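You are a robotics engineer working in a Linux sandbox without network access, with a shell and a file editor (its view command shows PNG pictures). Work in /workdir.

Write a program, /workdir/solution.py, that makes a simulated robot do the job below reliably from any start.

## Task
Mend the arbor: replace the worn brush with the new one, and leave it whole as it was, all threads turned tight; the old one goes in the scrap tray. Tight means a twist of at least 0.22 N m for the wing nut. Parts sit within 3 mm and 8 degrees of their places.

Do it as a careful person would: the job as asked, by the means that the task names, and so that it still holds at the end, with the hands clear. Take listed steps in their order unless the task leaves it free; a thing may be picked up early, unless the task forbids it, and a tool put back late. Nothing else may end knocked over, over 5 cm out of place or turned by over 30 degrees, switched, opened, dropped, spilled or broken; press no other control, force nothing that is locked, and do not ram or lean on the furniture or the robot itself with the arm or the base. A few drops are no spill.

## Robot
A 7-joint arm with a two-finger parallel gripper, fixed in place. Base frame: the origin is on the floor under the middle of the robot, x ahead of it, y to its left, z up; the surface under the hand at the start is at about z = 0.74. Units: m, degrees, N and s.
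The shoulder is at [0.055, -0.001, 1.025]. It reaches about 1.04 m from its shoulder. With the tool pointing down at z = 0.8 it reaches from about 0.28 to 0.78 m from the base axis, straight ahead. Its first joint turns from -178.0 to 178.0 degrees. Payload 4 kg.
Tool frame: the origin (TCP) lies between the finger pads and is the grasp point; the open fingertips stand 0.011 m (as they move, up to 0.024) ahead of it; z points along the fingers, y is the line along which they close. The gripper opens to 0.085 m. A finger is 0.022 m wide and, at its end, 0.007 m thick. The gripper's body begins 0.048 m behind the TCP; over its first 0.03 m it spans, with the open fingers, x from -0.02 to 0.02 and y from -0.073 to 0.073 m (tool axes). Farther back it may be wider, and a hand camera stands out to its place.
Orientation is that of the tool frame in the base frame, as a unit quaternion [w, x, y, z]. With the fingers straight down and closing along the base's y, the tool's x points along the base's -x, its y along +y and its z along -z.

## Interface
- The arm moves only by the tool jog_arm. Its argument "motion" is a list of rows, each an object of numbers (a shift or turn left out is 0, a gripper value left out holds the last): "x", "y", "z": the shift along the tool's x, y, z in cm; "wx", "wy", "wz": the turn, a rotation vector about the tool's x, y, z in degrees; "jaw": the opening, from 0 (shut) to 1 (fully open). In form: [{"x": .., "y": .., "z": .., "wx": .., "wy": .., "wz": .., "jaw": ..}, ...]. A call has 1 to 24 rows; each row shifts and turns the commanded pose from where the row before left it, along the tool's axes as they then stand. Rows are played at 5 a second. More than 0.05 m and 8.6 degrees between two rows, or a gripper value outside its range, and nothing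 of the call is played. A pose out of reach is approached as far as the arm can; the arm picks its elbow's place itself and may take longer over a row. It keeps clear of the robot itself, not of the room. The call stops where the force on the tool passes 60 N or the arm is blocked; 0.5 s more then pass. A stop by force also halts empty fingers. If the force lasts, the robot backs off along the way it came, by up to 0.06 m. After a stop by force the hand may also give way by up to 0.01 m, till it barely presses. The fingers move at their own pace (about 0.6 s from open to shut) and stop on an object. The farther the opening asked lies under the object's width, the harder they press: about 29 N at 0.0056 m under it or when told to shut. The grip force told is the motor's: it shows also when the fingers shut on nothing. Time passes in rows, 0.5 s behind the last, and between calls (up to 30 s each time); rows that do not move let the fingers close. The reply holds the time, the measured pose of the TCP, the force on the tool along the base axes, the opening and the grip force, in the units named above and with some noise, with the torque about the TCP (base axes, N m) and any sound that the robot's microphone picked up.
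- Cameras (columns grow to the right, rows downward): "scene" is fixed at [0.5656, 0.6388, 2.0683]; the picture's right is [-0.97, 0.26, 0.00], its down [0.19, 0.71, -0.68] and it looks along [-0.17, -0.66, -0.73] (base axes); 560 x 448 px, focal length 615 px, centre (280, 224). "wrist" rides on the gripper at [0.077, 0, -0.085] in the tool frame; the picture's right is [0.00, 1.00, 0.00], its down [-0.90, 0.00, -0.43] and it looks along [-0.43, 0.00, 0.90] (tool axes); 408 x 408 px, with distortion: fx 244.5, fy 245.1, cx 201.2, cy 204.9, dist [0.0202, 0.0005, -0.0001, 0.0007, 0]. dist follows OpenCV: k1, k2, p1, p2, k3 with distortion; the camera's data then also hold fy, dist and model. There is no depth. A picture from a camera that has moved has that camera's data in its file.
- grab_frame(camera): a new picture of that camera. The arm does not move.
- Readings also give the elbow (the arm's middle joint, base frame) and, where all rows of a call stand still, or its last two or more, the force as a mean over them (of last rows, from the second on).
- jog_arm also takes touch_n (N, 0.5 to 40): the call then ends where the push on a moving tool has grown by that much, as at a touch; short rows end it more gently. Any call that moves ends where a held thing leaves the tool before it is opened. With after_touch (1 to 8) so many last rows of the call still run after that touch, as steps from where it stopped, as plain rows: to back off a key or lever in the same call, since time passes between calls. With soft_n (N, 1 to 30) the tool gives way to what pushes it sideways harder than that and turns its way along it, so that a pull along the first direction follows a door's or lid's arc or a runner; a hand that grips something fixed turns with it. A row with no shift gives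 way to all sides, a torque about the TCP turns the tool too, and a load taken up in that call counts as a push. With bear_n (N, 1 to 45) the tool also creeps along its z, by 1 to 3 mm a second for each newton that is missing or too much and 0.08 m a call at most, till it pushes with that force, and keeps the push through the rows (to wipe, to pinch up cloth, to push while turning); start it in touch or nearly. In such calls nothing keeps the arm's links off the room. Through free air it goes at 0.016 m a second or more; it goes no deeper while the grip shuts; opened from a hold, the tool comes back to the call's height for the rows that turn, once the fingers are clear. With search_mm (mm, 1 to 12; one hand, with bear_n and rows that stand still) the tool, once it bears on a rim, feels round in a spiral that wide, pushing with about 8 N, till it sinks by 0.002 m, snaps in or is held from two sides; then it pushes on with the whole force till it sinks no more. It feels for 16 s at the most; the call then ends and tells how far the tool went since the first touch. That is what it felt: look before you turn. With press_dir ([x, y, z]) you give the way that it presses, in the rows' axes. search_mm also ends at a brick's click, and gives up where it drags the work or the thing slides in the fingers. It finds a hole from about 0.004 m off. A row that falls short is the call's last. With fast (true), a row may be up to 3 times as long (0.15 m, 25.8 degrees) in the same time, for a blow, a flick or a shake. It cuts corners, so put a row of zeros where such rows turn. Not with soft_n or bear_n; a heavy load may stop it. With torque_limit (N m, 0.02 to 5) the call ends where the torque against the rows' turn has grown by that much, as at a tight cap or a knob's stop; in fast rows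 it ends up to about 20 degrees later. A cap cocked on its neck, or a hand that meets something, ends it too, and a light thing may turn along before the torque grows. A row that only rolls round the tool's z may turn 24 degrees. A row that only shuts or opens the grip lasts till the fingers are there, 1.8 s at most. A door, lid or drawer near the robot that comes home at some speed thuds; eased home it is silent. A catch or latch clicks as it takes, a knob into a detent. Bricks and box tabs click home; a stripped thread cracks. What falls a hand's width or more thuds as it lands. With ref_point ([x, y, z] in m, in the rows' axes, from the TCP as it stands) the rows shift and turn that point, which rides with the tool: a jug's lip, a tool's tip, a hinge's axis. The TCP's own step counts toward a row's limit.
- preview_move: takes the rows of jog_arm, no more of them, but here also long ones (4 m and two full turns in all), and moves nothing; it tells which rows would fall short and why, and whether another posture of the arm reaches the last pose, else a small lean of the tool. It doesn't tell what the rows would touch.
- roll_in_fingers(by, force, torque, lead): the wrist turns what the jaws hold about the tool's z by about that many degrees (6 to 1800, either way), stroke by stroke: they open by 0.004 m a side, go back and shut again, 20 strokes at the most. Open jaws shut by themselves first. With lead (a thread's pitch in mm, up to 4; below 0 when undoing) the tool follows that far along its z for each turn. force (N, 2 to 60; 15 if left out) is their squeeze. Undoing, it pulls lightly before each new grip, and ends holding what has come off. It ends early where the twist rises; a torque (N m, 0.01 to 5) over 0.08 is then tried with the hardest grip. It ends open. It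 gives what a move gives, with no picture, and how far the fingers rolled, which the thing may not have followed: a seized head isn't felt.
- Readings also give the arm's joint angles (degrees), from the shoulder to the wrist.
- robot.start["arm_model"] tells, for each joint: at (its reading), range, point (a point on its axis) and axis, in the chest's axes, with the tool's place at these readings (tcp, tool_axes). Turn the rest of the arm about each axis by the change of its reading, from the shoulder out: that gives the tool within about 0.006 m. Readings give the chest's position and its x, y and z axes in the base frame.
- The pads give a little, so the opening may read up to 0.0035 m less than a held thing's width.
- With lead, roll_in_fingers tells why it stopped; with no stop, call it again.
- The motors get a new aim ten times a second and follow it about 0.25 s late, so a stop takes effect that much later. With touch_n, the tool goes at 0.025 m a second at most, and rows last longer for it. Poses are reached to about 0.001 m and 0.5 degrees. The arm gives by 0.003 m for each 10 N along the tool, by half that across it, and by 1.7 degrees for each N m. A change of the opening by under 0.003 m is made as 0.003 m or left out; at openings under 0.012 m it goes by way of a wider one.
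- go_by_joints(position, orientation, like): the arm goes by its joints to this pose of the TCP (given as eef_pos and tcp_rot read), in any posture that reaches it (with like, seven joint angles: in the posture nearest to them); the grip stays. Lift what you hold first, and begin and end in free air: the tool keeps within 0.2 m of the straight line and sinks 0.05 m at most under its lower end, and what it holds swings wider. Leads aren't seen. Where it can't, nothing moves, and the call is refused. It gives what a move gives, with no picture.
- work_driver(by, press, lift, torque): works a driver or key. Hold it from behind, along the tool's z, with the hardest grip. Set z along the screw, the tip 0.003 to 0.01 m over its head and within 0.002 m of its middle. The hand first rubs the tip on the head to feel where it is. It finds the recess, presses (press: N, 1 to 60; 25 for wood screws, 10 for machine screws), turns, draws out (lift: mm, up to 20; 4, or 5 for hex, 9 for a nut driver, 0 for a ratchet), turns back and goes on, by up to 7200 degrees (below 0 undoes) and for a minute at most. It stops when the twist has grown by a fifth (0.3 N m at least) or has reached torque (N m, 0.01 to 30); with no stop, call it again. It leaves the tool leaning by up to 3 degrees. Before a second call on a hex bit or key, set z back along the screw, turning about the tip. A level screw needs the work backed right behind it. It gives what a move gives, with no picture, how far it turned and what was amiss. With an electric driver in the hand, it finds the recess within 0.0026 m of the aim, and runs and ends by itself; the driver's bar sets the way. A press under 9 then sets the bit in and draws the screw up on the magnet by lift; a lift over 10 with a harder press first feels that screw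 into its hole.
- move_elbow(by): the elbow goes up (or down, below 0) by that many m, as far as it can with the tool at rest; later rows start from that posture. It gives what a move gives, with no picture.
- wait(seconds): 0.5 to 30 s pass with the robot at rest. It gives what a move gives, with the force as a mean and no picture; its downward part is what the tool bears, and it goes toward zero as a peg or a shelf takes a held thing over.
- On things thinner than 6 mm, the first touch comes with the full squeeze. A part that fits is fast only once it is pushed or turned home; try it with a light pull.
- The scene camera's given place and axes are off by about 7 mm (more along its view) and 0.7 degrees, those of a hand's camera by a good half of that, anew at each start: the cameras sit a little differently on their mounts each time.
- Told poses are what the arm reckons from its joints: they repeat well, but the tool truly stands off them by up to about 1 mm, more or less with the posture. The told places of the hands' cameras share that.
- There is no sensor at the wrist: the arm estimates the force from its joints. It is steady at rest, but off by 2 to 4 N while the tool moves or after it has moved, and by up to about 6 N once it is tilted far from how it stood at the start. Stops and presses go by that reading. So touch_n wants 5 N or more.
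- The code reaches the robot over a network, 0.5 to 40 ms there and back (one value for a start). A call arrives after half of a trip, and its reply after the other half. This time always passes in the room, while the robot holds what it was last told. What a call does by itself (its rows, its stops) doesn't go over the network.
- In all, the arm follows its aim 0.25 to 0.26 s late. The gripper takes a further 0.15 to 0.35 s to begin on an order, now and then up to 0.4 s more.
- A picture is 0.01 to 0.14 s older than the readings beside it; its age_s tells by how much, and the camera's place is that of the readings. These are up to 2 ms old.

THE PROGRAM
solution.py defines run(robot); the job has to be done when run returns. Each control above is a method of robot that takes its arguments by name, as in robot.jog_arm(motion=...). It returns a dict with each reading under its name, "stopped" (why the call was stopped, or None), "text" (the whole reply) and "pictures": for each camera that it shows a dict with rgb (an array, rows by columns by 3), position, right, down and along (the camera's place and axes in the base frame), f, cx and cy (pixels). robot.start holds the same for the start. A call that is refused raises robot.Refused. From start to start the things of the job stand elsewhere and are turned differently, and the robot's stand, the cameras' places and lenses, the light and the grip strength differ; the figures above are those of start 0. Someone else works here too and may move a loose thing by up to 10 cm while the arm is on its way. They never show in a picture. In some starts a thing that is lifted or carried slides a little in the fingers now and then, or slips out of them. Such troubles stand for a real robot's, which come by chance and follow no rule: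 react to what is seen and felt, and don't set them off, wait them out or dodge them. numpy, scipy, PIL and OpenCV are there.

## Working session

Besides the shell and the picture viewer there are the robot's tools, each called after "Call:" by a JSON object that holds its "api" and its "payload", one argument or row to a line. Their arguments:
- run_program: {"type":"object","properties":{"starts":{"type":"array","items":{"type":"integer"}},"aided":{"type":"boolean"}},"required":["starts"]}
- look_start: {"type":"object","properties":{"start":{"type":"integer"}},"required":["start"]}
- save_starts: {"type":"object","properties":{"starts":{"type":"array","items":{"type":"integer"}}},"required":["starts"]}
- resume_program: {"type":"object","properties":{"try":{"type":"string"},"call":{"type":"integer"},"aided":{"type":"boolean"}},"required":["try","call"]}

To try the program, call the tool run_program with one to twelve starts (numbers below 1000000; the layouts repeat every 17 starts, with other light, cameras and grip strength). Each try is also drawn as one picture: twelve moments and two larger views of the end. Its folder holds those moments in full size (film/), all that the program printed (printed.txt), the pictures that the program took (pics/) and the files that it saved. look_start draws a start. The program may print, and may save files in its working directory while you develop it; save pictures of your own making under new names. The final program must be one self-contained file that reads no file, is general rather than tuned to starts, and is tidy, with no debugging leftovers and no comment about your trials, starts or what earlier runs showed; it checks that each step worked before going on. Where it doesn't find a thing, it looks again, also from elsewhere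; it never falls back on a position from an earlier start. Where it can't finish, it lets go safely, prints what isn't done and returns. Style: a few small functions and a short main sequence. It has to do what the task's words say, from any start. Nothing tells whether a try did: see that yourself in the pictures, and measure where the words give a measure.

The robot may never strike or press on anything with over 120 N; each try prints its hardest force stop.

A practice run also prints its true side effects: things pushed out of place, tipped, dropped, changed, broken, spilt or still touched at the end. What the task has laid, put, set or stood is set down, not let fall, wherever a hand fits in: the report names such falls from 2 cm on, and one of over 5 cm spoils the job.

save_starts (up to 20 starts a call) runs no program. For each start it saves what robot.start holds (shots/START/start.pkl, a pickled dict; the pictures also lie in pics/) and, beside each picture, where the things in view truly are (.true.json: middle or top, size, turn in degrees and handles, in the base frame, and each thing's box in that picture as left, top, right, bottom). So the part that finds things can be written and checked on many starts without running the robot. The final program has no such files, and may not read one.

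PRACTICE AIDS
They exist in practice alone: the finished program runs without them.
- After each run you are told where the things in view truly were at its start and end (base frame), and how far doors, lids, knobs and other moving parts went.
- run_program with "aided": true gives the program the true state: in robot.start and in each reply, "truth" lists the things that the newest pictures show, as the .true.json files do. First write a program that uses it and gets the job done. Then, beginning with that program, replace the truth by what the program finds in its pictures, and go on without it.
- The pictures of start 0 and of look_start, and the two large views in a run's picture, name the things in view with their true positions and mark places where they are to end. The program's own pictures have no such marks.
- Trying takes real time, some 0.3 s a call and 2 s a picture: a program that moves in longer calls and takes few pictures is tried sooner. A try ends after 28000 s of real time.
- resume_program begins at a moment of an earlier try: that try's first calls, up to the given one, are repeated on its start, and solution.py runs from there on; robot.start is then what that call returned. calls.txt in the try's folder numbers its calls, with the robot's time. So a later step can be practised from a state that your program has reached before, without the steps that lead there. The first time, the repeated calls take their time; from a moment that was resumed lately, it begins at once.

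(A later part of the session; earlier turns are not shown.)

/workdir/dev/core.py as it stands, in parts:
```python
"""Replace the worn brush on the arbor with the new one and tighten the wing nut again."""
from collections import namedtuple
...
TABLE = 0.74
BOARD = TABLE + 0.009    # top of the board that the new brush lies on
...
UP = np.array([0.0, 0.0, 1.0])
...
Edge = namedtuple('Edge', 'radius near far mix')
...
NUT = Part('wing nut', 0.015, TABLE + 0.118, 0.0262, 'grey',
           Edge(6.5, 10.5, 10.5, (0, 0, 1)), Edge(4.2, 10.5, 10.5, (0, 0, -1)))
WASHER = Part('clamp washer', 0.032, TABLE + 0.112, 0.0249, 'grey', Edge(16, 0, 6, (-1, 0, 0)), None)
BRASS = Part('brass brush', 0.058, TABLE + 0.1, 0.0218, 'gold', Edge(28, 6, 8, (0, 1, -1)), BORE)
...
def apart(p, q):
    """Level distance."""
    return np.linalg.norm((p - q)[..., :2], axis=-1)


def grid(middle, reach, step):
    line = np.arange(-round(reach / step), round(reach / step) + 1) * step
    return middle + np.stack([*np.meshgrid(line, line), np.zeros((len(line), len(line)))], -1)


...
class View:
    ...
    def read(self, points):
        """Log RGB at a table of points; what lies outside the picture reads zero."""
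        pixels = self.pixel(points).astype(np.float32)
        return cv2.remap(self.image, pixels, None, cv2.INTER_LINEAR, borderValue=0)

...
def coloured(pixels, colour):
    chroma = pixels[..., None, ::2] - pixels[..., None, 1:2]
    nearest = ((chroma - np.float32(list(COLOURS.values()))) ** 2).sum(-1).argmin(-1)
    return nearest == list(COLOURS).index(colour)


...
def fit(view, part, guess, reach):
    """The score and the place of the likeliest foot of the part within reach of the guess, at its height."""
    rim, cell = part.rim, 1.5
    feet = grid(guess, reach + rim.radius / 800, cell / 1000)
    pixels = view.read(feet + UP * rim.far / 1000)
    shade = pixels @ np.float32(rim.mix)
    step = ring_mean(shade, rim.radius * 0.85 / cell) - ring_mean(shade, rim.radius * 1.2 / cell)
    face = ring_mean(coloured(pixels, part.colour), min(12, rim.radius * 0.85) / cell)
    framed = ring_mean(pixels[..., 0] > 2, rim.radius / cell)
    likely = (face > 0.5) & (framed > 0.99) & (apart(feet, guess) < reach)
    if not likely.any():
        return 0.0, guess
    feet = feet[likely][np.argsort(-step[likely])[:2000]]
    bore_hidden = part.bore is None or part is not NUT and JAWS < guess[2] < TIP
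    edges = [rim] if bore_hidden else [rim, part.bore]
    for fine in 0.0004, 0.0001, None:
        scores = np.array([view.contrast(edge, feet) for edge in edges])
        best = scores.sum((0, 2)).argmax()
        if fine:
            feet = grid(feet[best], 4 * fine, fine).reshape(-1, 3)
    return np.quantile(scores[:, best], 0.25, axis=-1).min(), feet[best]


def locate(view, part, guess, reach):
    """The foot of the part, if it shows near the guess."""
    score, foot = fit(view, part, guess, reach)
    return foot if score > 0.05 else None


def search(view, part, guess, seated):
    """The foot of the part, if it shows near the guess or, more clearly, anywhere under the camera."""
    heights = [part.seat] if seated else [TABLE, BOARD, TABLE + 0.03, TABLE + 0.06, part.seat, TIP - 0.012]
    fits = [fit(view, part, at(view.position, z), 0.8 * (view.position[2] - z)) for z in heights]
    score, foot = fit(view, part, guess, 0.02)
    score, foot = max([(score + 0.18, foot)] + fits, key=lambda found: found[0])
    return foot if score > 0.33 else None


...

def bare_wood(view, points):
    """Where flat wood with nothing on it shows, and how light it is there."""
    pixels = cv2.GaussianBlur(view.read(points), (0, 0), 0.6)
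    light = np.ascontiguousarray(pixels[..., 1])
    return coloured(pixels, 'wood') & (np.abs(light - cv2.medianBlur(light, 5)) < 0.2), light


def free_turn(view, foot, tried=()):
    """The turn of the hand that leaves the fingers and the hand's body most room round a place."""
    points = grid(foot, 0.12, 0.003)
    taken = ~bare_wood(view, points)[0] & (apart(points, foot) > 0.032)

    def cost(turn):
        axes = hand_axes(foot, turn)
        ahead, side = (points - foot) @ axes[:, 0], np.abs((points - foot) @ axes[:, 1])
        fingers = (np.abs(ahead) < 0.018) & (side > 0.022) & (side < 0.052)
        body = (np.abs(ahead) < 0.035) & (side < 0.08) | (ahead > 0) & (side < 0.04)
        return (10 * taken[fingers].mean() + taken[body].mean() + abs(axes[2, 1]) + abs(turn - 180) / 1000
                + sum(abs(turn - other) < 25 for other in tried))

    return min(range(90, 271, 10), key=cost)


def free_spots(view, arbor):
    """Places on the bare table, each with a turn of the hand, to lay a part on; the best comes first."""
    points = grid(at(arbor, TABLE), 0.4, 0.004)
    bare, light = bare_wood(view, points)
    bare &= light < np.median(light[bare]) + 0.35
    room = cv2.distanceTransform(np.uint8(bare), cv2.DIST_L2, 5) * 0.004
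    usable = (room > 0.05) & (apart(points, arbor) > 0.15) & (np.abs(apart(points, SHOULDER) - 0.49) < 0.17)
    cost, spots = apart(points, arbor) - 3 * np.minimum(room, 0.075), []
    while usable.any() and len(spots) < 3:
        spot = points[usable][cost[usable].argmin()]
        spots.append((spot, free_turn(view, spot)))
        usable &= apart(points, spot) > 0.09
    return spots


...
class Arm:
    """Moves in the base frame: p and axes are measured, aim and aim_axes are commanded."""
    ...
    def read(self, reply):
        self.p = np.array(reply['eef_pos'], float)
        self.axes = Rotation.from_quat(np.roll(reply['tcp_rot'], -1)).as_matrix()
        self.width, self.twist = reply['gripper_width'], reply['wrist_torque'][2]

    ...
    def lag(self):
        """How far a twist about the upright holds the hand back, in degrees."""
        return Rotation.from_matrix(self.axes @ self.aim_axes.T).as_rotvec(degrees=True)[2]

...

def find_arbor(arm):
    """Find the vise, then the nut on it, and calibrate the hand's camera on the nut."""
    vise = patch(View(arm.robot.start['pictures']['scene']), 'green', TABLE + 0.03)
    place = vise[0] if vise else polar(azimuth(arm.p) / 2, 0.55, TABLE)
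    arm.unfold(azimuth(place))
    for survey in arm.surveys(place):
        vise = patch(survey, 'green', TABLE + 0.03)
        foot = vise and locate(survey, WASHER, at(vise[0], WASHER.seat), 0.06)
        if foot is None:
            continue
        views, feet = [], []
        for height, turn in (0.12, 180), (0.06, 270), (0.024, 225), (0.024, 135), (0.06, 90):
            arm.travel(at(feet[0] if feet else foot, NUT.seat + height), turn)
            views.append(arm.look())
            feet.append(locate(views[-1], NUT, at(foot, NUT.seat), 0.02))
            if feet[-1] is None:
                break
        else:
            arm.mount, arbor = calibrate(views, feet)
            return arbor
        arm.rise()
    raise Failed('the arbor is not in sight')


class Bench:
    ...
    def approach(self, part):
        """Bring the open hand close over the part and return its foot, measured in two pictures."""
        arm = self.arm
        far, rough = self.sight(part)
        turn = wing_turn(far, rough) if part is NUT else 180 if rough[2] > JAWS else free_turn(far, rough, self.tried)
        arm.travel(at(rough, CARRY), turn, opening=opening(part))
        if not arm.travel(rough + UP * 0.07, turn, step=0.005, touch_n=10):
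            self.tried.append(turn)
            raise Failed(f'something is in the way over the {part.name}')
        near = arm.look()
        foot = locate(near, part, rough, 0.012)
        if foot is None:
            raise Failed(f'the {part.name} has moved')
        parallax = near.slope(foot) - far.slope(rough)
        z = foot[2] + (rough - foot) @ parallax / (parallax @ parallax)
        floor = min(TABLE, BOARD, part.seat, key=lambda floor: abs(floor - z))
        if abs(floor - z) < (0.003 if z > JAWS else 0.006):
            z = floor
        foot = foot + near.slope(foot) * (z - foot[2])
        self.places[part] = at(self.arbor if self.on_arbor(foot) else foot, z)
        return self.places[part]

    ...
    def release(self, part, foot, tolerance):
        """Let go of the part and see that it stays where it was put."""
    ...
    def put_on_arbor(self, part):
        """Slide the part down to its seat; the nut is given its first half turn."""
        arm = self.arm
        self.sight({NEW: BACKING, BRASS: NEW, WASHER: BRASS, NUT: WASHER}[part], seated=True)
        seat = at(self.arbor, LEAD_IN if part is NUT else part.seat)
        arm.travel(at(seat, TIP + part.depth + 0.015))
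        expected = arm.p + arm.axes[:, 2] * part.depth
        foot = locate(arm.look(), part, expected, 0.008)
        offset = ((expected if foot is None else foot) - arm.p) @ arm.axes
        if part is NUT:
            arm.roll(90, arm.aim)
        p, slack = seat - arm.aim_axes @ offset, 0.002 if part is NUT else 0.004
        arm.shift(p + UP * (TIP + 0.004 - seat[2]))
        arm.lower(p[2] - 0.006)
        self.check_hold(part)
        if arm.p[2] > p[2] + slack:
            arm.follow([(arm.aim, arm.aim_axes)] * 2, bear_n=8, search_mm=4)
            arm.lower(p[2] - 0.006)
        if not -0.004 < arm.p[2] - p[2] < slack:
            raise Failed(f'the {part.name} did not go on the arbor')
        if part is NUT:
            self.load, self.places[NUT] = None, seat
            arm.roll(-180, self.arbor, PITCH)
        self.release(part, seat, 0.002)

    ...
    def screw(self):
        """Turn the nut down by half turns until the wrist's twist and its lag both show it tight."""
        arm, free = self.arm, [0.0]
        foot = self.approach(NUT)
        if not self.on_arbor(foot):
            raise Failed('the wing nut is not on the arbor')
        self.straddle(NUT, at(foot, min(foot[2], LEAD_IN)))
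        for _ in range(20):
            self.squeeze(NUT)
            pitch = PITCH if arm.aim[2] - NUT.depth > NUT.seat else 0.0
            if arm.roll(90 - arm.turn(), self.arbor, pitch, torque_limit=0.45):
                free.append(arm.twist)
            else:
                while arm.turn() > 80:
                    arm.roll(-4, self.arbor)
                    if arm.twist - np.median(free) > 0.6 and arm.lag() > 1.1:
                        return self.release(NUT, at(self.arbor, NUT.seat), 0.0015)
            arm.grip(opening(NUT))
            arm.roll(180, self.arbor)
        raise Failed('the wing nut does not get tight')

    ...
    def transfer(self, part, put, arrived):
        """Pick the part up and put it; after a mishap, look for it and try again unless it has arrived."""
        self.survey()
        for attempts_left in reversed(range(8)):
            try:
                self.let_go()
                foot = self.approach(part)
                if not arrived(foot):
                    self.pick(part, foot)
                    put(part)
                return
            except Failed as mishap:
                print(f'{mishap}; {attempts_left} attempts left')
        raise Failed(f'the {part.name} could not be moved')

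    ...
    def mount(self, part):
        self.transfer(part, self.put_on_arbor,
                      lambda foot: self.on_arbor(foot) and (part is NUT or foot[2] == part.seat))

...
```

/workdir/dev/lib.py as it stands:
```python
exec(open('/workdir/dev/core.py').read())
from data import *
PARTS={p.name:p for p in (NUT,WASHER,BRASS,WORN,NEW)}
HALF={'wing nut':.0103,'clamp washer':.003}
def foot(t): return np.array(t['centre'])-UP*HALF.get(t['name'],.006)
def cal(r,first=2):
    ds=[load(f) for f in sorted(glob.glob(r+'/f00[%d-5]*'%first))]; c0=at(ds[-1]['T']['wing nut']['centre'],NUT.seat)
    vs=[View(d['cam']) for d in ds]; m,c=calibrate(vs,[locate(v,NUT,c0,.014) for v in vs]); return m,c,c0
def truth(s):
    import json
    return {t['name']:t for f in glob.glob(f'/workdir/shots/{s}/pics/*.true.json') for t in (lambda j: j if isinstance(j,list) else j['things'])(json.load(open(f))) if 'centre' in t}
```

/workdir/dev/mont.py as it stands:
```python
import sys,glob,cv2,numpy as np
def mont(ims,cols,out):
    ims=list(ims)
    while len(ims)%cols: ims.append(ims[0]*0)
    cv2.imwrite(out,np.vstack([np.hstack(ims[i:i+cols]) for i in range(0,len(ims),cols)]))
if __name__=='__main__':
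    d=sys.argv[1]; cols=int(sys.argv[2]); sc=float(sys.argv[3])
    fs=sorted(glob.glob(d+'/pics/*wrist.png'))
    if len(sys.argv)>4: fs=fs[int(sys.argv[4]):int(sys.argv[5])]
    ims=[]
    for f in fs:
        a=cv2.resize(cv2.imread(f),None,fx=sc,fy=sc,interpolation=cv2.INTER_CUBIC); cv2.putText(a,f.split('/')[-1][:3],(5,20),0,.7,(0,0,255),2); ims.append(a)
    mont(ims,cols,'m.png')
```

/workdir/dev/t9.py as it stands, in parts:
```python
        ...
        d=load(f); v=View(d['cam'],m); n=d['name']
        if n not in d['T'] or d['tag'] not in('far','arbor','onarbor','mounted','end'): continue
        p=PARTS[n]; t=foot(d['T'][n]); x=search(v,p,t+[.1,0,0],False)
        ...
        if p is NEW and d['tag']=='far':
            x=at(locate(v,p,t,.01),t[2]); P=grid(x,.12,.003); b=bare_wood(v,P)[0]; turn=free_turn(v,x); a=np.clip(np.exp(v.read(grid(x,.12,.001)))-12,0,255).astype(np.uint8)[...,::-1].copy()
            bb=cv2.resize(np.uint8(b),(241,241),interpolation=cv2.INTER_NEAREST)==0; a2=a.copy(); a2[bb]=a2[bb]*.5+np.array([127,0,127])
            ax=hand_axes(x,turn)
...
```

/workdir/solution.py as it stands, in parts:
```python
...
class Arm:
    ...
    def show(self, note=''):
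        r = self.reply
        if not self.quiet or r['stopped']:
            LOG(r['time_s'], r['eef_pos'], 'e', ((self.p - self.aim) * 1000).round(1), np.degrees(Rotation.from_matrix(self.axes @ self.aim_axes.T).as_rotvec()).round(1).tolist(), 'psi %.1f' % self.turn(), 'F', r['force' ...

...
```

```bash
cd /workdir/dev; python3 - <<'E'
s=open('core.py').read()
s=s.replace("np.quantile(scores[:, best], 0.25, axis=-1).min()","np.quantile(scores[:, best], 0.3, axis=-1).mean()")
s=s.replace("(0, 0, 1)), Edge(4.2, 10.5, 10.5, (0, 0, -1)))","(0, 0, 0.65)), Edge(4.2, 10.5, 10.5, (0, 0, -0.65)))")
s=s.replace("score > 0.05","score > 0.12").replace("score + 0.18","score + 0.15").replace("score > 0.33","score > 0.37")
open('core.py','w').write(s)
E
time python3 t9.py
```

```text
1/f040_far_brass [ 0.226 -0.404  0.74 ] [ 0.227 -0.408  0.749]
1/f058_far_wing [ 0.317 -0.416  0.74 ] [ 0.318 -0.419  0.749]
1/f068_end_wing [ 0.4   -0.53   0.862] [ 0.402 -0.531  0.858]
12/f030_far_new [ 0.675 -0.204  0.751] [ 0.67  -0.204  0.74 ]
12/f067_far_wing [ 0.396 -0.359  0.74 ] [ 0.397 -0.36   0.749]
14/f030_far_new [ 0.599 -0.302  0.751] [ 0.598 -0.302  0.749]
14/f047_far_brass [ 0.515 -0.279  0.74 ] [ 0.518 -0.28   0.749]
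14/f066_far_wing [ 0.387 -0.411  0.74 ] [ 0.389 -0.412  0.749]
14/f071_far_wing [ 0.387 -0.411  0.74 ] [ 0.389 -0.412  0.749]
16/f044_far_brass [ 0.2   -0.505  0.74 ] [ 0.201 -0.509  0.749]
16/f062_far_wing [ 0.34  -0.456  0.74 ] [ 0.341 -0.458  0.749]
3/f066_far_wing [ 0.122 -0.419  0.74 ] [ 0.122 -0.422  0.749]
5/f066_far_wing [ 0.587 -0.017  0.74 ] [ 0.59  -0.016  0.749]
[-1, 0, 0, 2, 1, -4, 0, 1, -1, -3, -1, 0, -1, 4, -1, -2, -1, -1, 2, 0, 1, -1]
real	0m21.656s
user	0m20.892s
sys	0m0.843s
```

View /workdir/m.png

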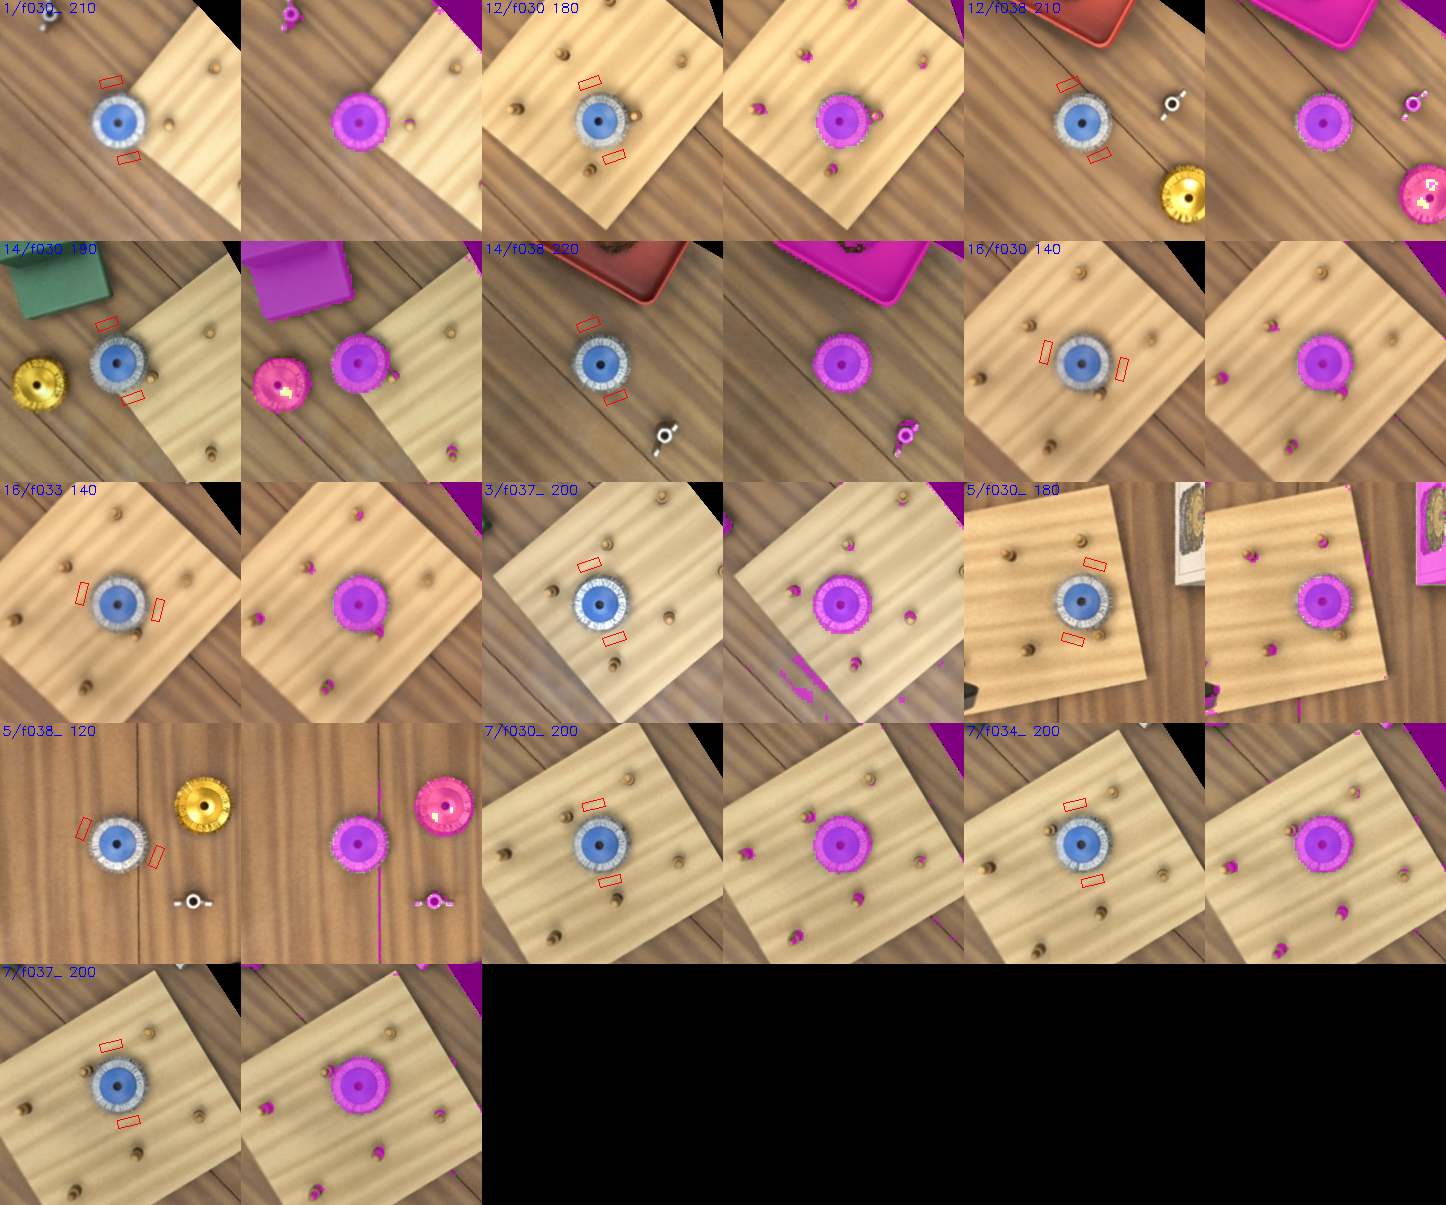

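```bash
cd /workdir/dev; python3 - <<'E'
s=open('core.py').read()
a=s.index("def bare_wood("); b=s.index("    def cost(turn):")
s=s[:a]+'''def free_turn(view, foot, tried=()):
    """The turn of the hand that leaves the fingers and the hand's body most room round a place."""
    points = grid(foot, 0.12, 0.002)
    pixels = cv2.GaussianBlur(view.read(points), (0, 0), 1)
    dark_spots = cv2.morphologyEx(pixels[..., 2], cv2.MORPH_BLACKHAT, np.ones((9, 9), np.uint8))
    taken = np.maximum(~coloured(pixels, 'wood'), np.clip(5 * dark_spots - 0.6, 0, 1)) * (apart(points, foot) > 0.032)
    free_turn.t = taken

'''+s[b:]
s=s.replace('''    bare, light = bare_wood(view, points)
    bare &= light < np.median(light[bare]) + 0.35
''','''    pixels = cv2.GaussianBlur(view.read(points), (0, 0), 0.6)
    wood, light = coloured(pixels, 'wood'), pixels[..., 1]
    bare = wood & (light < np.median(light[wood]) + 0.35)
    free_spots.t = bare
''')
open('core.py','w').write(s)
s=open('t9.py').read()
s=s.replace("b=bare_wood(v,P)[0]; ","").replace("bb=cv2.resize(np.uint8(b),(241,241),interpolation=cv2.INTER_NEAREST)==0; a2=a.copy(); a2[bb]=a2[bb]*.5+np.array([127,0,127])","a2=cv2.cvtColor(cv2.resize(np.uint8(free_turn.t*255),(241,241)),cv2.COLOR_GRAY2BGR)")
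s=s.replace("if n not in d['T'] or","if n!='new brush' or n not in d['T'] or")
open('t9.py','w').write(s)
E
time python3 t9.py
```

```text
12/f030_far_new [ 0.675 -0.204  0.751] [ 0.67  -0.204  0.74 ]
14/f030_far_new [ 0.599 -0.302  0.751] [ 0.598 -0.302  0.749]
[]
real	0m5.492s
user	0m5.279s
sys	0m0.321s
```

View /workdir/m.png

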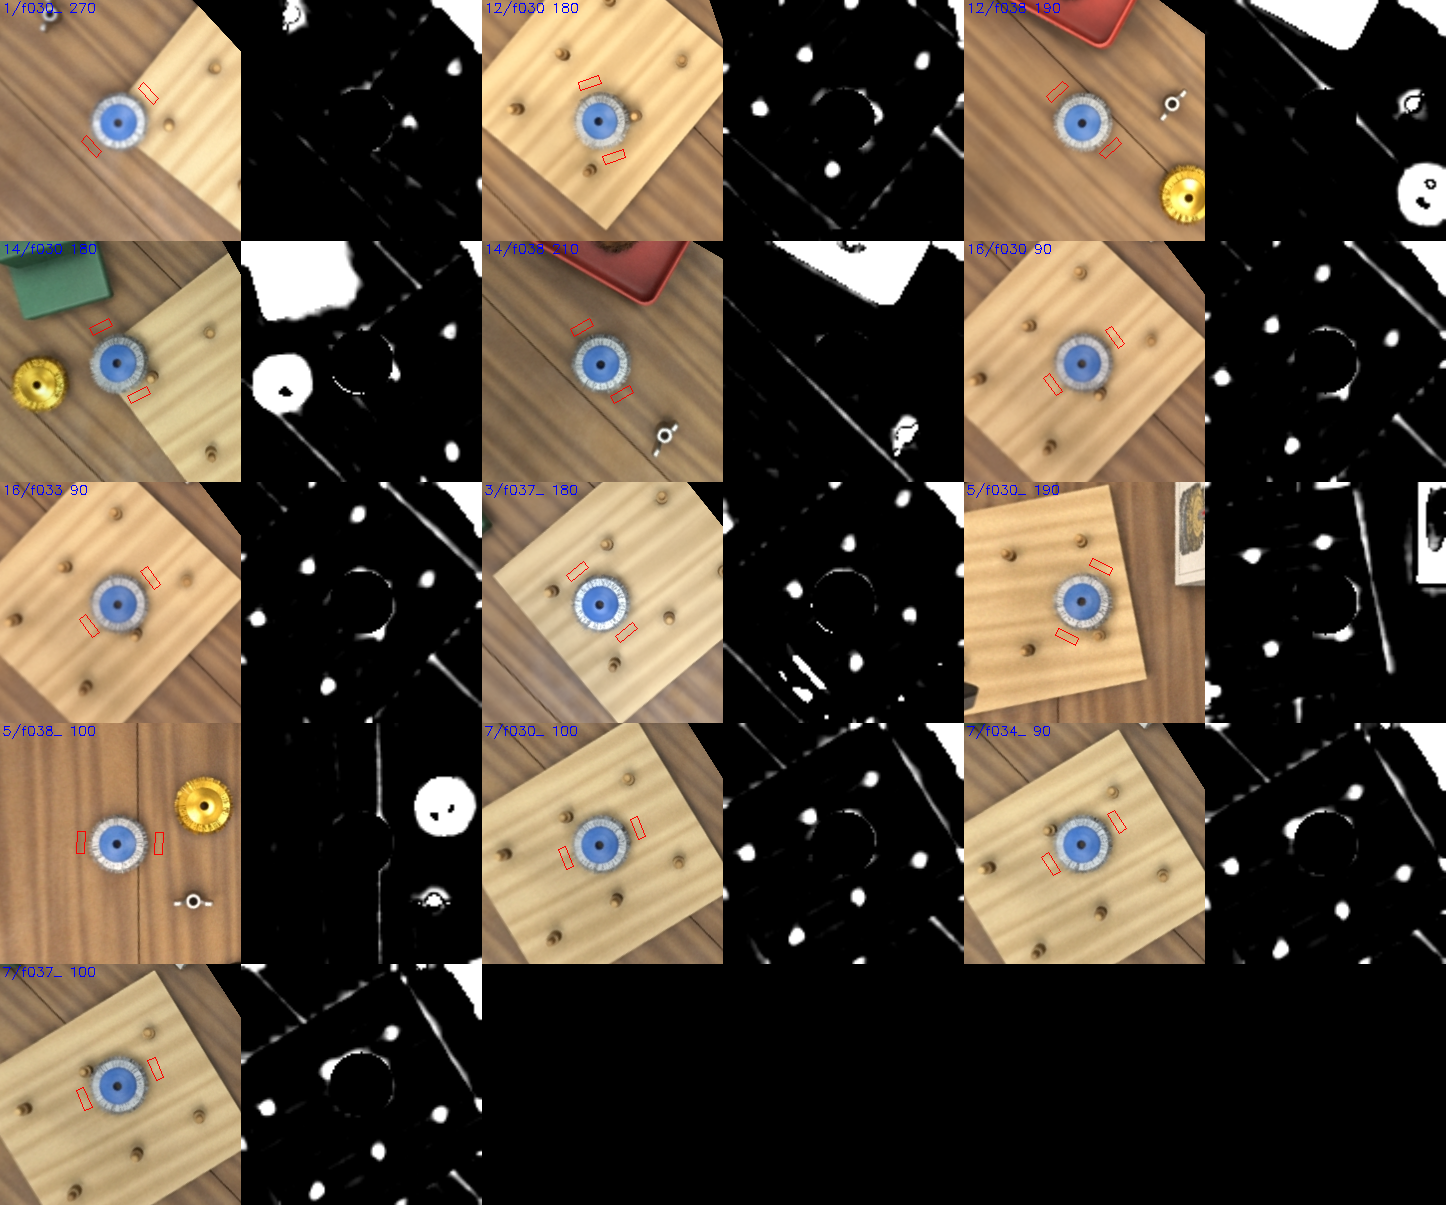

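```bash
cd /workdir/dev; python3 - <<'E'
s=open('core.py').read()
s=s.replace("    free_turn.t = taken\n","").replace("    free_spots.t = bare\n","")
s=s.replace("fingers = (np.abs(ahead) < 0.018) & (side > 0.022) & (side < 0.052)","fingers = np.exp(-(ahead / 0.018) ** 2) * (side > 0.022) * (side < 0.052)")
s=s.replace("10 * taken[fingers].mean()","10 * np.average(taken, weights=fingers)")
open('core.py','w').write(s)
E
cat > wrap.py <<'E'


# ---- development logging ----
import pickle, sys, traceback
_log = open('log.txt', 'w')
def LOG(*a): print(*a, file=_log, flush=True)
def _who():
    f, names, part = sys._getframe(2), [], None
    while f:
        if f.f_code.co_name in dir(Bench) + ['find_arbor']: names.append(f.f_code.co_name); part = part or f.f_locals.get('part')
        f = f.f_back
    return (names or ['-'])[0], getattr(part, 'name', 'wing').split()[0]
class Spy:
    def __init__(self, robot): self.r, self.start, self.Refused, self.last, self.n, self.T = robot, robot.start, robot.Refused, robot.start, 0, {}
    def show(self, r, who, k):
        self.last = r
        LOG(r['time_s'], *who, r['eef_pos'], 'F', r['force'], 'Tz', r['wrist_torque'][2], 'w', r['gripper_width'], 'j7', r['joint angles'][6], [x for x in k if x != 'motion'] or '', (r['stopped'] or '')[:90], r.get('sound', '') or '')
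        return r
    def jog_arm(self, **k): return self.show(self.r.jog_arm(**k), _who(), k)
    def go_by_joints(self, **k): return self.show(self.r.go_by_joints(**k), _who(), {})
    def grab_frame(self, **k):
        g = self.r.grab_frame(**k); tag, part = _who()
        self.T = {t['name']: t for t in g.get('truth', []) if 'centre' in t}
        pickle.dump({**self.last, **g, 'mount': _S['arm'].mount}, open(f"f{self.n:03d}_{tag.replace('_', '')}_{part}.pkl", 'wb')); LOG('  PIC', self.n, tag, part); self.n += 1
        return g
_S = {}
_init = Arm.__init__
def _i(self, robot): _S['arm'] = self; _init(self, robot)
Arm.__init__ = _i
_fit, _locate, _search = fit, locate, search
def _err(part, x):
    t = _S['spy'].T.get(part.name)
    if x is None or t is None: return x if x is None else x.round(4).tolist()
    return x.round(4).tolist(), 'err', ((x - t['centre'] + UP * {'wing nut': .0103, 'clamp washer': .003}.get(part.name, .006)) * 1000).round(1).tolist(), 'tilt', t['tilt'], 'yaw', t['yaw']
def locate(view, part, guess, reach):
    x = _locate(view, part, guess, reach); LOG('    locate', part.name, '%.2f' % _fit(view, part, guess, reach)[0], _err(part, x), 'off', None if x is None else ((x - guess) * 1000).round(1).tolist()); return x
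def search(view, part, guess, seated):
    x = _search(view, part, guess, seated); LOG('    search', part.name, x is not None and '%.2f' % _fit(view, part, x, .004)[0], _err(part, x)); return x
_run = run
def run(robot):
    _S['spy'] = Spy(robot)
    _run(_S['spy'])
    print('time', _S['spy'].last['time_s'], 'mount', _S['arm'].mount.round(2))
E
cat > mk.sh <<'E'
cd /workdir; python3 - <<'P'
s=open('dev/core.py').read()
s=s.replace("        floor = min(TABLE, BOARD,","        LOG('    height', part.name, round(z, 4))\n        floor = min(TABLE, BOARD,")
s=s.replace("                print(f'{mishap}","                LOG('>> MISHAP', mishap); print(self.arm.robot.last['time_s'], f'{mishap}")
s=s.replace("        if not -0.004 < arm.p[2] - p[2] < slack:","        LOG('    rest', part.name, round(arm.p[2] - p[2], 4), (offset * 1000).round(1))\n        if not -0.004 < arm.p[2] - p[2] < slack:")
s=s.replace("                        return self.release(NUT,","                        print('tight', arm.twist, np.median(free), round(arm.lag(), 2), len(free))\n                        return self.release(NUT,")
open('solution.py','w').write(s+open('dev/wrap.py').read())
P
python3 -m pyflakes solution.py 2>/dev/null; python3 -c "import ast;ast.parse(open('/workdir/solution.py').read())"
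E
sh mk.sh
```

```text
(no output)
```

Call:
{"api": "run_program", "payload": {
  "starts": [2,4,9,13,15,22],
  "aided": true
}}

```text
start 2: the program ran to its end; ended at 628 s after 394 calls; force stops 0; side effects: none; picture: runs/015_start2/film.png
truly, at the start (base frame, m): arbor vise middle [0.198, -0.373, 0.804], turned -106.0 degrees; new brush middle [0.505, -0.269, 0.755], turned 93.0 degrees; brass brush middle [0.2, -0.365, 0.846], turned -106.0 degrees; clamp washer middle [0.2, -0.365, 0.855], turned -106.0 degrees; wing nut middle [0.2, -0.365, 0.868], turned -106.0 degrees; worn brush middle [0.2, -0.365, 0.834], turned -106.0 degrees; scrap tray top [0.26, -0.555, 0.744], turned -118.0 degrees; scrap tray middle [0.26, -0.555, 0.757], turned -118.0 degrees
truly, at the end (base frame, m): arbor vise middle [0.198, -0.373, 0.804], turned -106.0 degrees; new brush middle [0.2, -0.365, 0.834], turned 26.0 degrees; brass brush middle [0.2, -0.365, 0.846], turned -46.0 degrees; clamp washer middle [0.2, -0.364, 0.855], turned -56.0 degrees; wing nut middle [0.2, -0.365, 0.868], turned -18.0 degrees; worn brush middle [0.26, -0.555, 0.75], turned -66.0 degrees; scrap tray top [0.26, -0.555, 0.744], turned -118.0 degrees; scrap tray middle [0.26, -0.555, 0.757], turned -118.0 degrees
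tight 0.69 -0.02 1.44 11
The new brush is on the arbor, the wing nut is tight and the worn brush is in the scrap tray.
time 627.9 mount [-0.48 -0.38 -1.09 -0.01 -0.01  0.  ]

start 4: the program ran to its end; ended at 586 s after 357 calls; force stops 0; side effects: none; picture: runs/015_start4/film.png
truly, at the start (base frame, m): arbor vise middle [0.272, -0.406, 0.804], turned -145.0 degrees; new brush middle [0.559, -0.298, 0.755], turned 40.0 degrees; brass brush middle [0.279, -0.401, 0.846], turned -145.0 degrees; clamp washer middle [0.279, -0.401, 0.855], turned -145.0 degrees; wing nut middle [0.279, -0.401, 0.868], turned -145.0 degrees; worn brush middle [0.279, -0.401, 0.834], turned -145.0 degrees; scrap tray top [0.197, -0.636, 0.744], turned -148.0 degrees
truly, at the end (base frame, m): arbor vise middle [0.272, -0.406, 0.804], turned -144.0 degrees; new brush middle [0.279, -0.401, 0.834], turned -21.0 degrees; brass brush middle [0.279, -0.401, 0.846], turned -34.0 degrees; clamp washer middle [0.278, -0.401, 0.855], turned -94.0 degrees; wing nut middle [0.279, -0.401, 0.868], turned -9.0 degrees; worn brush middle [0.198, -0.635, 0.75], turned -142.0 degrees; scrap tray top [0.197, -0.636, 0.744], turned -148.0 degrees; scrap tray middle [0.197, -0.636, 0.757], turned -148.0 degrees; peg board middle [0.568, -0.341, 0.752], turned -140.0 degrees
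truly, parts that move: card tray right inner wall turns from 90 (shut) to 0 (open) degrees: -0 at the start, -0 to -0 on the way, -0 at the end; card tray right outer wall turns from 90 (shut) to 0 (open) degrees: 0 at the start, 0 to 0 on the way, 0 at the end
375.2 the brass brush is not where it was put; 7 attempts left
tight 0.82 0.16 1.44 13
The new brush is on the arbor, the wing nut is tight and the worn brush is in the scrap tray.
time 586.4 mount [-6.66  3.35  2.13 -0.25 -0.4  -0.08]

start 9: the program ran to its end; ended at 601 s after 357 calls; force stops 0; side effects: none; picture: runs/015_start9/film.png
truly, at the start (base frame, m): arbor vise middle [0.408, -0.539, 0.804], turned -146.0 degrees; new brush middle [0.601, -0.397, 0.755], turned -158.0 degrees; brass brush middle [0.415, -0.534, 0.846], turned -146.0 degrees; clamp washer middle [0.415, -0.534, 0.855], turned -146.0 degrees; wing nut middle [0.415, -0.534, 0.868], turned -146.0 degrees; worn brush middle [0.415, -0.534, 0.834], turned -146.0 degrees; scrap tray top [0.264, -0.746, 0.744], turned -107.0 degrees
truly, at the end (base frame, m): arbor vise middle [0.408, -0.539, 0.804], turned -146.0 degrees; new brush middle [0.415, -0.534, 0.834], turned -68.0 degrees; brass brush middle [0.414, -0.534, 0.846], turned 164.0 degrees; clamp washer middle [0.415, -0.534, 0.855], turned -67.0 degrees; wing nut middle [0.415, -0.534, 0.868], turned -4.0 degrees; worn brush middle [0.264, -0.75, 0.75], turned -107.0 degrees; scrap tray top [0.264, -0.746, 0.744], turned -107.0 degrees; peg board middle [0.632, -0.443, 0.752], turned -134.0 degrees; scrap tray middle [0.264, -0.746, 0.757], turned -107.0 degrees; leaflet middle [0.691, -0.721, 0.873], turned -132.0 degrees
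317.1 a finger met something beside the new brush; 7 attempts left
tight 0.73 0.01 1.64 13
The new brush is on the arbor, the wing nut is tight and the worn brush is in the scrap tray.
time 601.5 mount [-2.27  1.8   2.25 -0.06  0.07  0.06]

start 13: the program ran to its end; ended at 584 s after 348 calls; force stops 0; side effects: none; picture: runs/015_start13/film.png
truly, at the start (base frame, m): arbor vise middle [0.548, 0.011, 0.804], turned -57.0 degrees; new brush middle [0.616, 0.224, 0.757], turned -23.0 degrees; brass brush middle [0.543, 0.018, 0.846], turned -57.0 degrees; clamp washer middle [0.543, 0.018, 0.855], turned -57.0 degrees; wing nut middle [0.543, 0.018, 0.868], turned -57.0 degrees; worn brush middle [0.543, 0.018, 0.834], turned -57.0 degrees; scrap tray top [0.493, -0.195, 0.744], turned -68.0 degrees; peg board middle [0.573, 0.263, 0.752], turned -86.0 degrees
truly, at the end (base frame, m): arbor vise middle [0.548, 0.011, 0.804], turned -57.0 degrees; new brush middle [0.543, 0.018, 0.834], turned 159.0 degrees; brass brush middle [0.543, 0.018, 0.846], turned 14.0 degrees; clamp washer middle [0.543, 0.018, 0.855], turned -8.0 degrees; wing nut middle [0.543, 0.018, 0.868], turned 87.0 degrees; worn brush middle [0.493, -0.194, 0.75], turned -36.0 degrees; scrap tray top [0.493, -0.195, 0.744], turned -68.0 degrees; leaflet middle [0.802, 0.015, 0.873], turned -90.0 degrees; scrap tray middle [0.493, -0.195, 0.757], turned -68.0 degrees; peg board middle [0.573, 0.263, 0.752], turned -86.0 degrees
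tight 0.67 -0.03 1.38 13
The new brush is on the arbor, the wing nut is tight and the worn brush is in the scrap tray.
time 583.6 mount [ 2.13 -2.59  5.04  0.01 -0.04 -0.05]

start 15: the program ran to its end; ended at 575 s after 348 calls; force stops 0; side effects: none; picture: runs/015_start15/film.png
truly, at the start (base frame, m): arbor vise middle [0.384, -0.166, 0.804], turned -25.0 degrees; new brush middle [0.599, 0.006, 0.755], turned 157.0 degrees; brass brush middle [0.376, -0.162, 0.846], turned -25.0 degrees; clamp washer middle [0.376, -0.162, 0.855], turned -25.0 degrees; wing nut middle [0.376, -0.162, 0.868], turned -25.0 degrees; worn brush middle [0.376, -0.162, 0.834], turned -25.0 degrees; scrap tray top [0.469, -0.36, 0.744], turned -86.0 degrees; scrap tray middle [0.469, -0.36, 0.757], turned -86.0 degrees
truly, at the end (base frame, m): arbor vise middle [0.384, -0.166, 0.804], turned -25.0 degrees; new brush middle [0.377, -0.162, 0.834], turned 113.0 degrees; brass brush middle [0.377, -0.162, 0.846], turned -15.0 degrees; clamp washer middle [0.377, -0.162, 0.855], turned -5.0 degrees; wing nut middle [0.376, -0.162, 0.868], turned -149.0 degrees; worn brush middle [0.468, -0.36, 0.75], turned 6.0 degrees; scrap tray top [0.469, -0.36, 0.744], turned -86.0 degrees; scrap tray middle [0.469, -0.36, 0.757], turned -86.0 degrees; peg board middle [0.565, 0.098, 0.752], turned -92.0 degrees
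truly, parts that move: card tray right outer wall turns from 90 (shut) to 0 (open) degrees: 0 at the start, 0 to 0 on the way, 0 at the end; card tray right inner wall turns from 90 (shut) to 0 (open) degrees: -0 at the start, -0 to -0 on the way, -0 at the end
tight 0.68 0.04 1.68 14
The new brush is on the arbor, the wing nut is tight and the worn brush is in the scrap tray.
time 575.1 mount [ 3.8   0.14  1.71 -0.06  0.11  0.01]

start 22: the program ran to its end; ended at 607 s after 369 calls; force stops 0; side effects: none; picture: runs/015_start22/film.png
truly, at the start (base frame, m): arbor vise middle [0.723, -0.05, 0.804], turned -103.0 degrees; new brush middle [0.762, 0.202, 0.755], turned 151.0 degrees; brass brush middle [0.725, -0.042, 0.846], turned -103.0 degrees; clamp washer middle [0.725, -0.042, 0.855], turned -103.0 degrees; wing nut middle [0.725, -0.042, 0.868], turned -103.0 degrees; worn brush middle [0.725, -0.042, 0.834], turned -103.0 degrees; scrap tray top [0.67, -0.281, 0.744], turned -86.0 degrees
truly, at the end (base frame, m): arbor vise middle [0.724, -0.05, 0.804], turned -103.0 degrees; new brush middle [0.726, -0.043, 0.834], turned 124.0 degrees; brass brush middle [0.726, -0.043, 0.846], turned -99.0 degrees; clamp washer middle [0.726, -0.042, 0.855], turned -46.0 degrees; wing nut middle [0.725, -0.042, 0.868], turned 75.0 degrees; worn brush middle [0.67, -0.284, 0.75], turned -97.0 degrees; scrap tray top [0.67, -0.281, 0.744], turned -86.0 degrees; leaflet middle [0.952, -0.024, 0.873], turned -90.0 degrees; scrap tray middle [0.67, -0.281, 0.757], turned -86.0 degrees; peg board middle [0.698, 0.202, 0.752], turned -101.0 degrees
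332.2 the new brush did not come along; 7 attempts left
tight 0.62 -0.04 1.6 13
The new brush is on the arbor, the wing nut is tight and the worn brush is in the scrap tray.
time 607.5 mount [-0.02  0.42 -0.08  0.    0.07  0.03]
```

```bash
cd /workdir/runs; for s in 4 9 22; do echo "== $s"; grep -B14 -A12 "MISHAP" 015_start$s/log.txt | cut -c1-230; done
```

```text
== 4
  PIC 45 sight new
    search new brush 0.66 ([0.2789, -0.4, 0.828], 'err', [-0.1, 1.0, -0.0], 'tilt', 0, 'yaw', -20.0)
361.1 put_on_arbor brass [0.2785, -0.4005, 0.9048] F [1.5, -1.4, 0.6] Tz 0.09 w 0.0576 j7 -2.1   
  PIC 46 put_on_arbor brass
    locate brass brush 0.78 ([0.2793, -0.4004, 0.883], 'err', [0.3, 1.6, 0.0], 'tilt', 0, 'yaw', -34.0) off [0.8, 0.1, 0.0]
362.0 put_on_arbor brass [0.2773, -0.4008, 0.8939] F [0.4, -0.7, 0.1] Tz 0.14 w 0.0576 j7 -2.0   
365.1 put_on_arbor brass [0.2777, -0.4009, 0.8736] F [1.9, 0.3, 3.1] Tz 0.26 w 0.0576 j7 -2.1 ['touch_n'] stopped in row 13: the force on the tool changed by as much as was asked; the commanded po 
371.2 put_on_arbor brass [0.2785, -0.4001, 0.8616] F [0.1, -0.3, 0.8] Tz 0.22 w 0.0576 j7 -2.1 ['bear_n', 'search_mm'] stopped in row 2: it sank and bears again, or is held from two sides; the commanded pose i 
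372.4 put_on_arbor brass [0.2785, -0.4002, 0.8616] F [0.5, -0.5, 0.7] Tz 0.21 w 0.0576 j7 -2.1 ['touch_n'] stopped in row 3: the force on the tool changed by as much as was asked; the commanded pos 
    rest brass brush -0.0002 [ 0.3 -0.7 21.8]
373.6 release brass [0.2785, -0.4002, 0.8616] F [0.8, -0.4, 0.3] Tz 0.2 w 0.0708 j7 -2.1   
375.2 release brass [0.2787, -0.4003, 0.9091] F [-1.1, 0.2, -0.2] Tz 0.02 w 0.0708 j7 -1.6   
  PIC 47 release brass
    locate brass brush 0.68 ([0.28, -0.3989, 0.84], 'err', [1.0, 2.1, -0.0], 'tilt', 0, 'yaw', -34.0) off [1.8, 1.6, 0.0]
>> MISHAP the brass brush is not where it was put
376.0 let_go brass [0.2784, -0.4001, 0.9238] F [-0.8, 0.5, 0.4] Tz -0.03 w 0.0708 j7 -1.4   
376.9 sight brass [0.2535, -0.3565, 0.9541] F [2.3, 0.0, 0.4] Tz 0.07 w 0.0708 j7 -0.9   
  PIC 48 sight brass
    search brass brush 0.77 ([0.2791, -0.3979, 0.84], 'err', [0.1, 3.1, -0.0], 'tilt', 0, 'yaw', -34.0)
378.9 approach brass [0.2785, -0.3976, 0.9248] F [-0.5, -0.6, -0.7] Tz 0.03 w 0.0708 j7 -0.8   
380.2 approach brass [0.2788, -0.3975, 0.91] F [0.9, 0.4, 0.1] Tz 0.24 w 0.0708 j7 -0.9 ['touch_n']  
  PIC 49 approach brass
    locate brass brush 0.72 ([0.2788, -0.3993, 0.84], 'err', [-0.2, 1.7, -0.0], 'tilt', 0, 'yaw', -34.0) off [-0.3, -1.4, 0.0]
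    height brass brush 0.8373
381.7 survey clamp [0.2788, -0.3976, 0.9237] F [1.3, 0.2, 0.1] Tz 0.04 w 0.0708 j7 -0.8   
383.4 survey clamp [0.2491, -0.3493, 1.0787] F [1.8, -0.4, -1.2] Tz -0.05 w 0.0708 j7 1.5   
  PIC 50 survey clamp
== 9
    locate worn brush 0.63 ([0.2637, -0.749, 0.744], 'err', [-0.3, 1.0, -0.0], 'tilt', 0, 'yaw', -107.0) off [0.8, -3.5, 0.0]
301.8 survey new [0.2623, -0.7431, 0.9058] F [2.1, -1.1, -0.3] Tz -0.24 w 0.0707 j7 57.7   
305.4 survey new [0.3405, -0.4221, 1.0582] F [0.1, -0.6, 0.0] Tz -0.23 w 0.0707 j7 3.2   
  PIC 34 survey new
307.1 sight new [0.2767, -0.388, 0.9331] F [1.6, -0.8, -0.5] Tz 0.02 w 0.0707 j7 6.0   
  PIC 35 sight new
    search new brush 0.74 ([0.301, -0.4337, 0.74], 'err', [-1.0, 0.3, -0.0], 'tilt', 0, 'yaw', -153.0)
309.1 approach new [0.3009, -0.4317, 0.9034] F [1.3, -1.0, 0.2] Tz -0.02 w 0.0707 j7 -28.0   
314.2 approach new [0.3004, -0.432, 0.788] F [-0.2, -1.6, 0.5] Tz 0.07 w 0.0707 j7 -24.2 ['touch_n']  
  PIC 36 approach new
    locate new brush 0.88 ([0.3011, -0.4332, 0.74], 'err', [-0.9, 0.8, -0.0], 'tilt', 0, 'yaw', -153.0) off [0.1, 0.5, 0.0]
    height new brush 0.7409
315.0 straddle new [0.3012, -0.432, 0.7642] F [-0.4, -0.8, -0.8] Tz 0.0 w 0.0707 j7 -23.4   
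317.1 straddle new [0.301, -0.4314, 0.756] F [-0.8, -0.7, -0.1] Tz 0.05 w 0.0707 j7 -23.2 ['touch_n'] stopped in row 8: the force on the tool changed by as much as was asked; the commanded pos 
>> MISHAP a finger met something beside the new brush
318.8 let_go new [0.3002, -0.4304, 0.9251] F [0.0, 0.0, 0.1] Tz -0.06 w 0.0707 j7 -28.3   
320.5 sight new [0.2753, -0.3867, 0.9543] F [-0.2, 0.0, 0.8] Tz -0.09 w 0.0707 j7 6.6   
  PIC 37 sight new
    search new brush 0.72 ([0.3013, -0.4335, 0.74], 'err', [-0.7, 0.5, -0.0], 'tilt', 0, 'yaw', -153.0)
323.5 approach new [0.3006, -0.4315, 0.9249] F [0.6, 0.1, 1.2] Tz 0.09 w 0.0707 j7 -63.0   
328.9 approach new [0.3005, -0.4316, 0.8093] F [0.7, -1.2, -0.1] Tz 0.05 w 0.0707 j7 -57.6 ['touch_n']  
  PIC 38 approach new
    locate new brush 0.87 ([0.3012, -0.4334, 0.74], 'err', [-0.8, 0.6, -0.0], 'tilt', 0, 'yaw', -153.0) off [-0.1, 0.1, 0.0]
    height new brush 0.7399
329.7 straddle new [0.3009, -0.4325, 0.7857] F [-0.1, -1.7, 0.1] Tz 0.21 w 0.0707 j7 -56.6   
332.8 straddle new [0.3014, -0.432, 0.7614] F [0.9, -0.3, 0.3] Tz 0.05 w 0.0707 j7 -55.4 ['touch_n']  
  PIC 39 straddle new
== 22
318.3 sight new [0.5411, -0.0977, 0.9542] F [0.8, 0.8, 0.5] Tz -0.08 w 0.0712 j7 3.4   
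  PIC 35 sight new
    search new brush 0.76 ([0.5903, -0.1084, 0.74], 'err', [1.3, -1.4, -0.0], 'tilt', 0, 'yaw', 92.0)
319.6 approach new [0.5907, -0.1087, 0.9246] F [-0.9, 0.9, 0.9] Tz -0.16 w 0.0712 j7 3.8   
325.0 approach new [0.5902, -0.1088, 0.8098] F [0.1, 1.0, 1.2] Tz 0.03 w 0.0712 j7 4.7 ['touch_n']  
  PIC 36 approach new
    locate new brush 0.90 ([0.5902, -0.1086, 0.74], 'err', [1.2, -1.6, -0.0], 'tilt', 0, 'yaw', 92.0) off [-0.1, -0.2, 0.0]
    height new brush 0.7401
325.7 straddle new [0.5903, -0.1088, 0.7869] F [0.3, 0.5, -0.5] Tz -0.07 w 0.0712 j7 4.8   
328.8 straddle new [0.5902, -0.1084, 0.7602] F [0.0, -1.1, 0.9] Tz 0.09 w 0.0712 j7 5.0 ['touch_n']  
  PIC 37 straddle new
    locate new brush 1.00 ([0.5909, -0.1087, 0.74], 'err', [1.9, -1.7, -0.0], 'tilt', 0, 'yaw', 92.0) off [0.7, -0.1, 0.0]
330.4 squeeze new [0.5904, -0.1086, 0.7615] F [-0.7, -0.7, 0.5] Tz 0.12 w 0.0572 j7 5.0   
332.2 pick new [0.5903, -0.1091, 0.794] F [0.6, 0.3, -1.0] Tz -0.21 w 0.0463 j7 4.8 ['touch_n'] stopped in row 8: the held thing left the tool; the commanded pose is now the measured one 
>> MISHAP the new brush did not come along
333.5 let_go new [0.5907, -0.1092, 0.794] F [1.5, 1.0, -0.7] Tz -0.19 w 0.0601 j7 4.8   
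335.0 let_go new [0.5895, -0.1094, 0.9255] F [0.6, 0.2, -1.2] Tz -0.15 w 0.0601 j7 3.7   
335.9 sight new [0.5404, -0.0987, 0.9547] F [0.7, 0.8, -0.2] Tz -0.27 w 0.0601 j7 3.4   
  PIC 38 sight new
    search new brush 0.75 ([0.5887, -0.1107, 0.74], 'err', [0.7, -1.7, -0.0], 'tilt', 0, 'yaw', 90.0)
337.6 approach new [0.5887, -0.111, 0.9253] F [-0.4, -0.1, -0.1] Tz 0.06 w 0.0707 j7 -22.6   
342.9 approach new [0.5885, -0.111, 0.81] F [-0.2, 0.4, 0.6] Tz 0.03 w 0.0707 j7 -20.6 ['touch_n']  
  PIC 39 approach new
    locate new brush 0.93 ([0.5891, -0.1109, 0.74], 'err', [1.1, -1.9, -0.0], 'tilt', 0, 'yaw', 90.0) off [0.4, -0.2, 0.0]
    height new brush 0.7391
343.6 straddle new [0.5886, -0.1106, 0.787] F [-0.4, -0.3, -0.3] Tz -0.04 w 0.0712 j7 -20.2   
346.7 straddle new [0.5891, -0.1109, 0.7611] F [0.3, 0.3, 1.6] Tz 0.28 w 0.0707 j7 -19.8 ['touch_n']  
```

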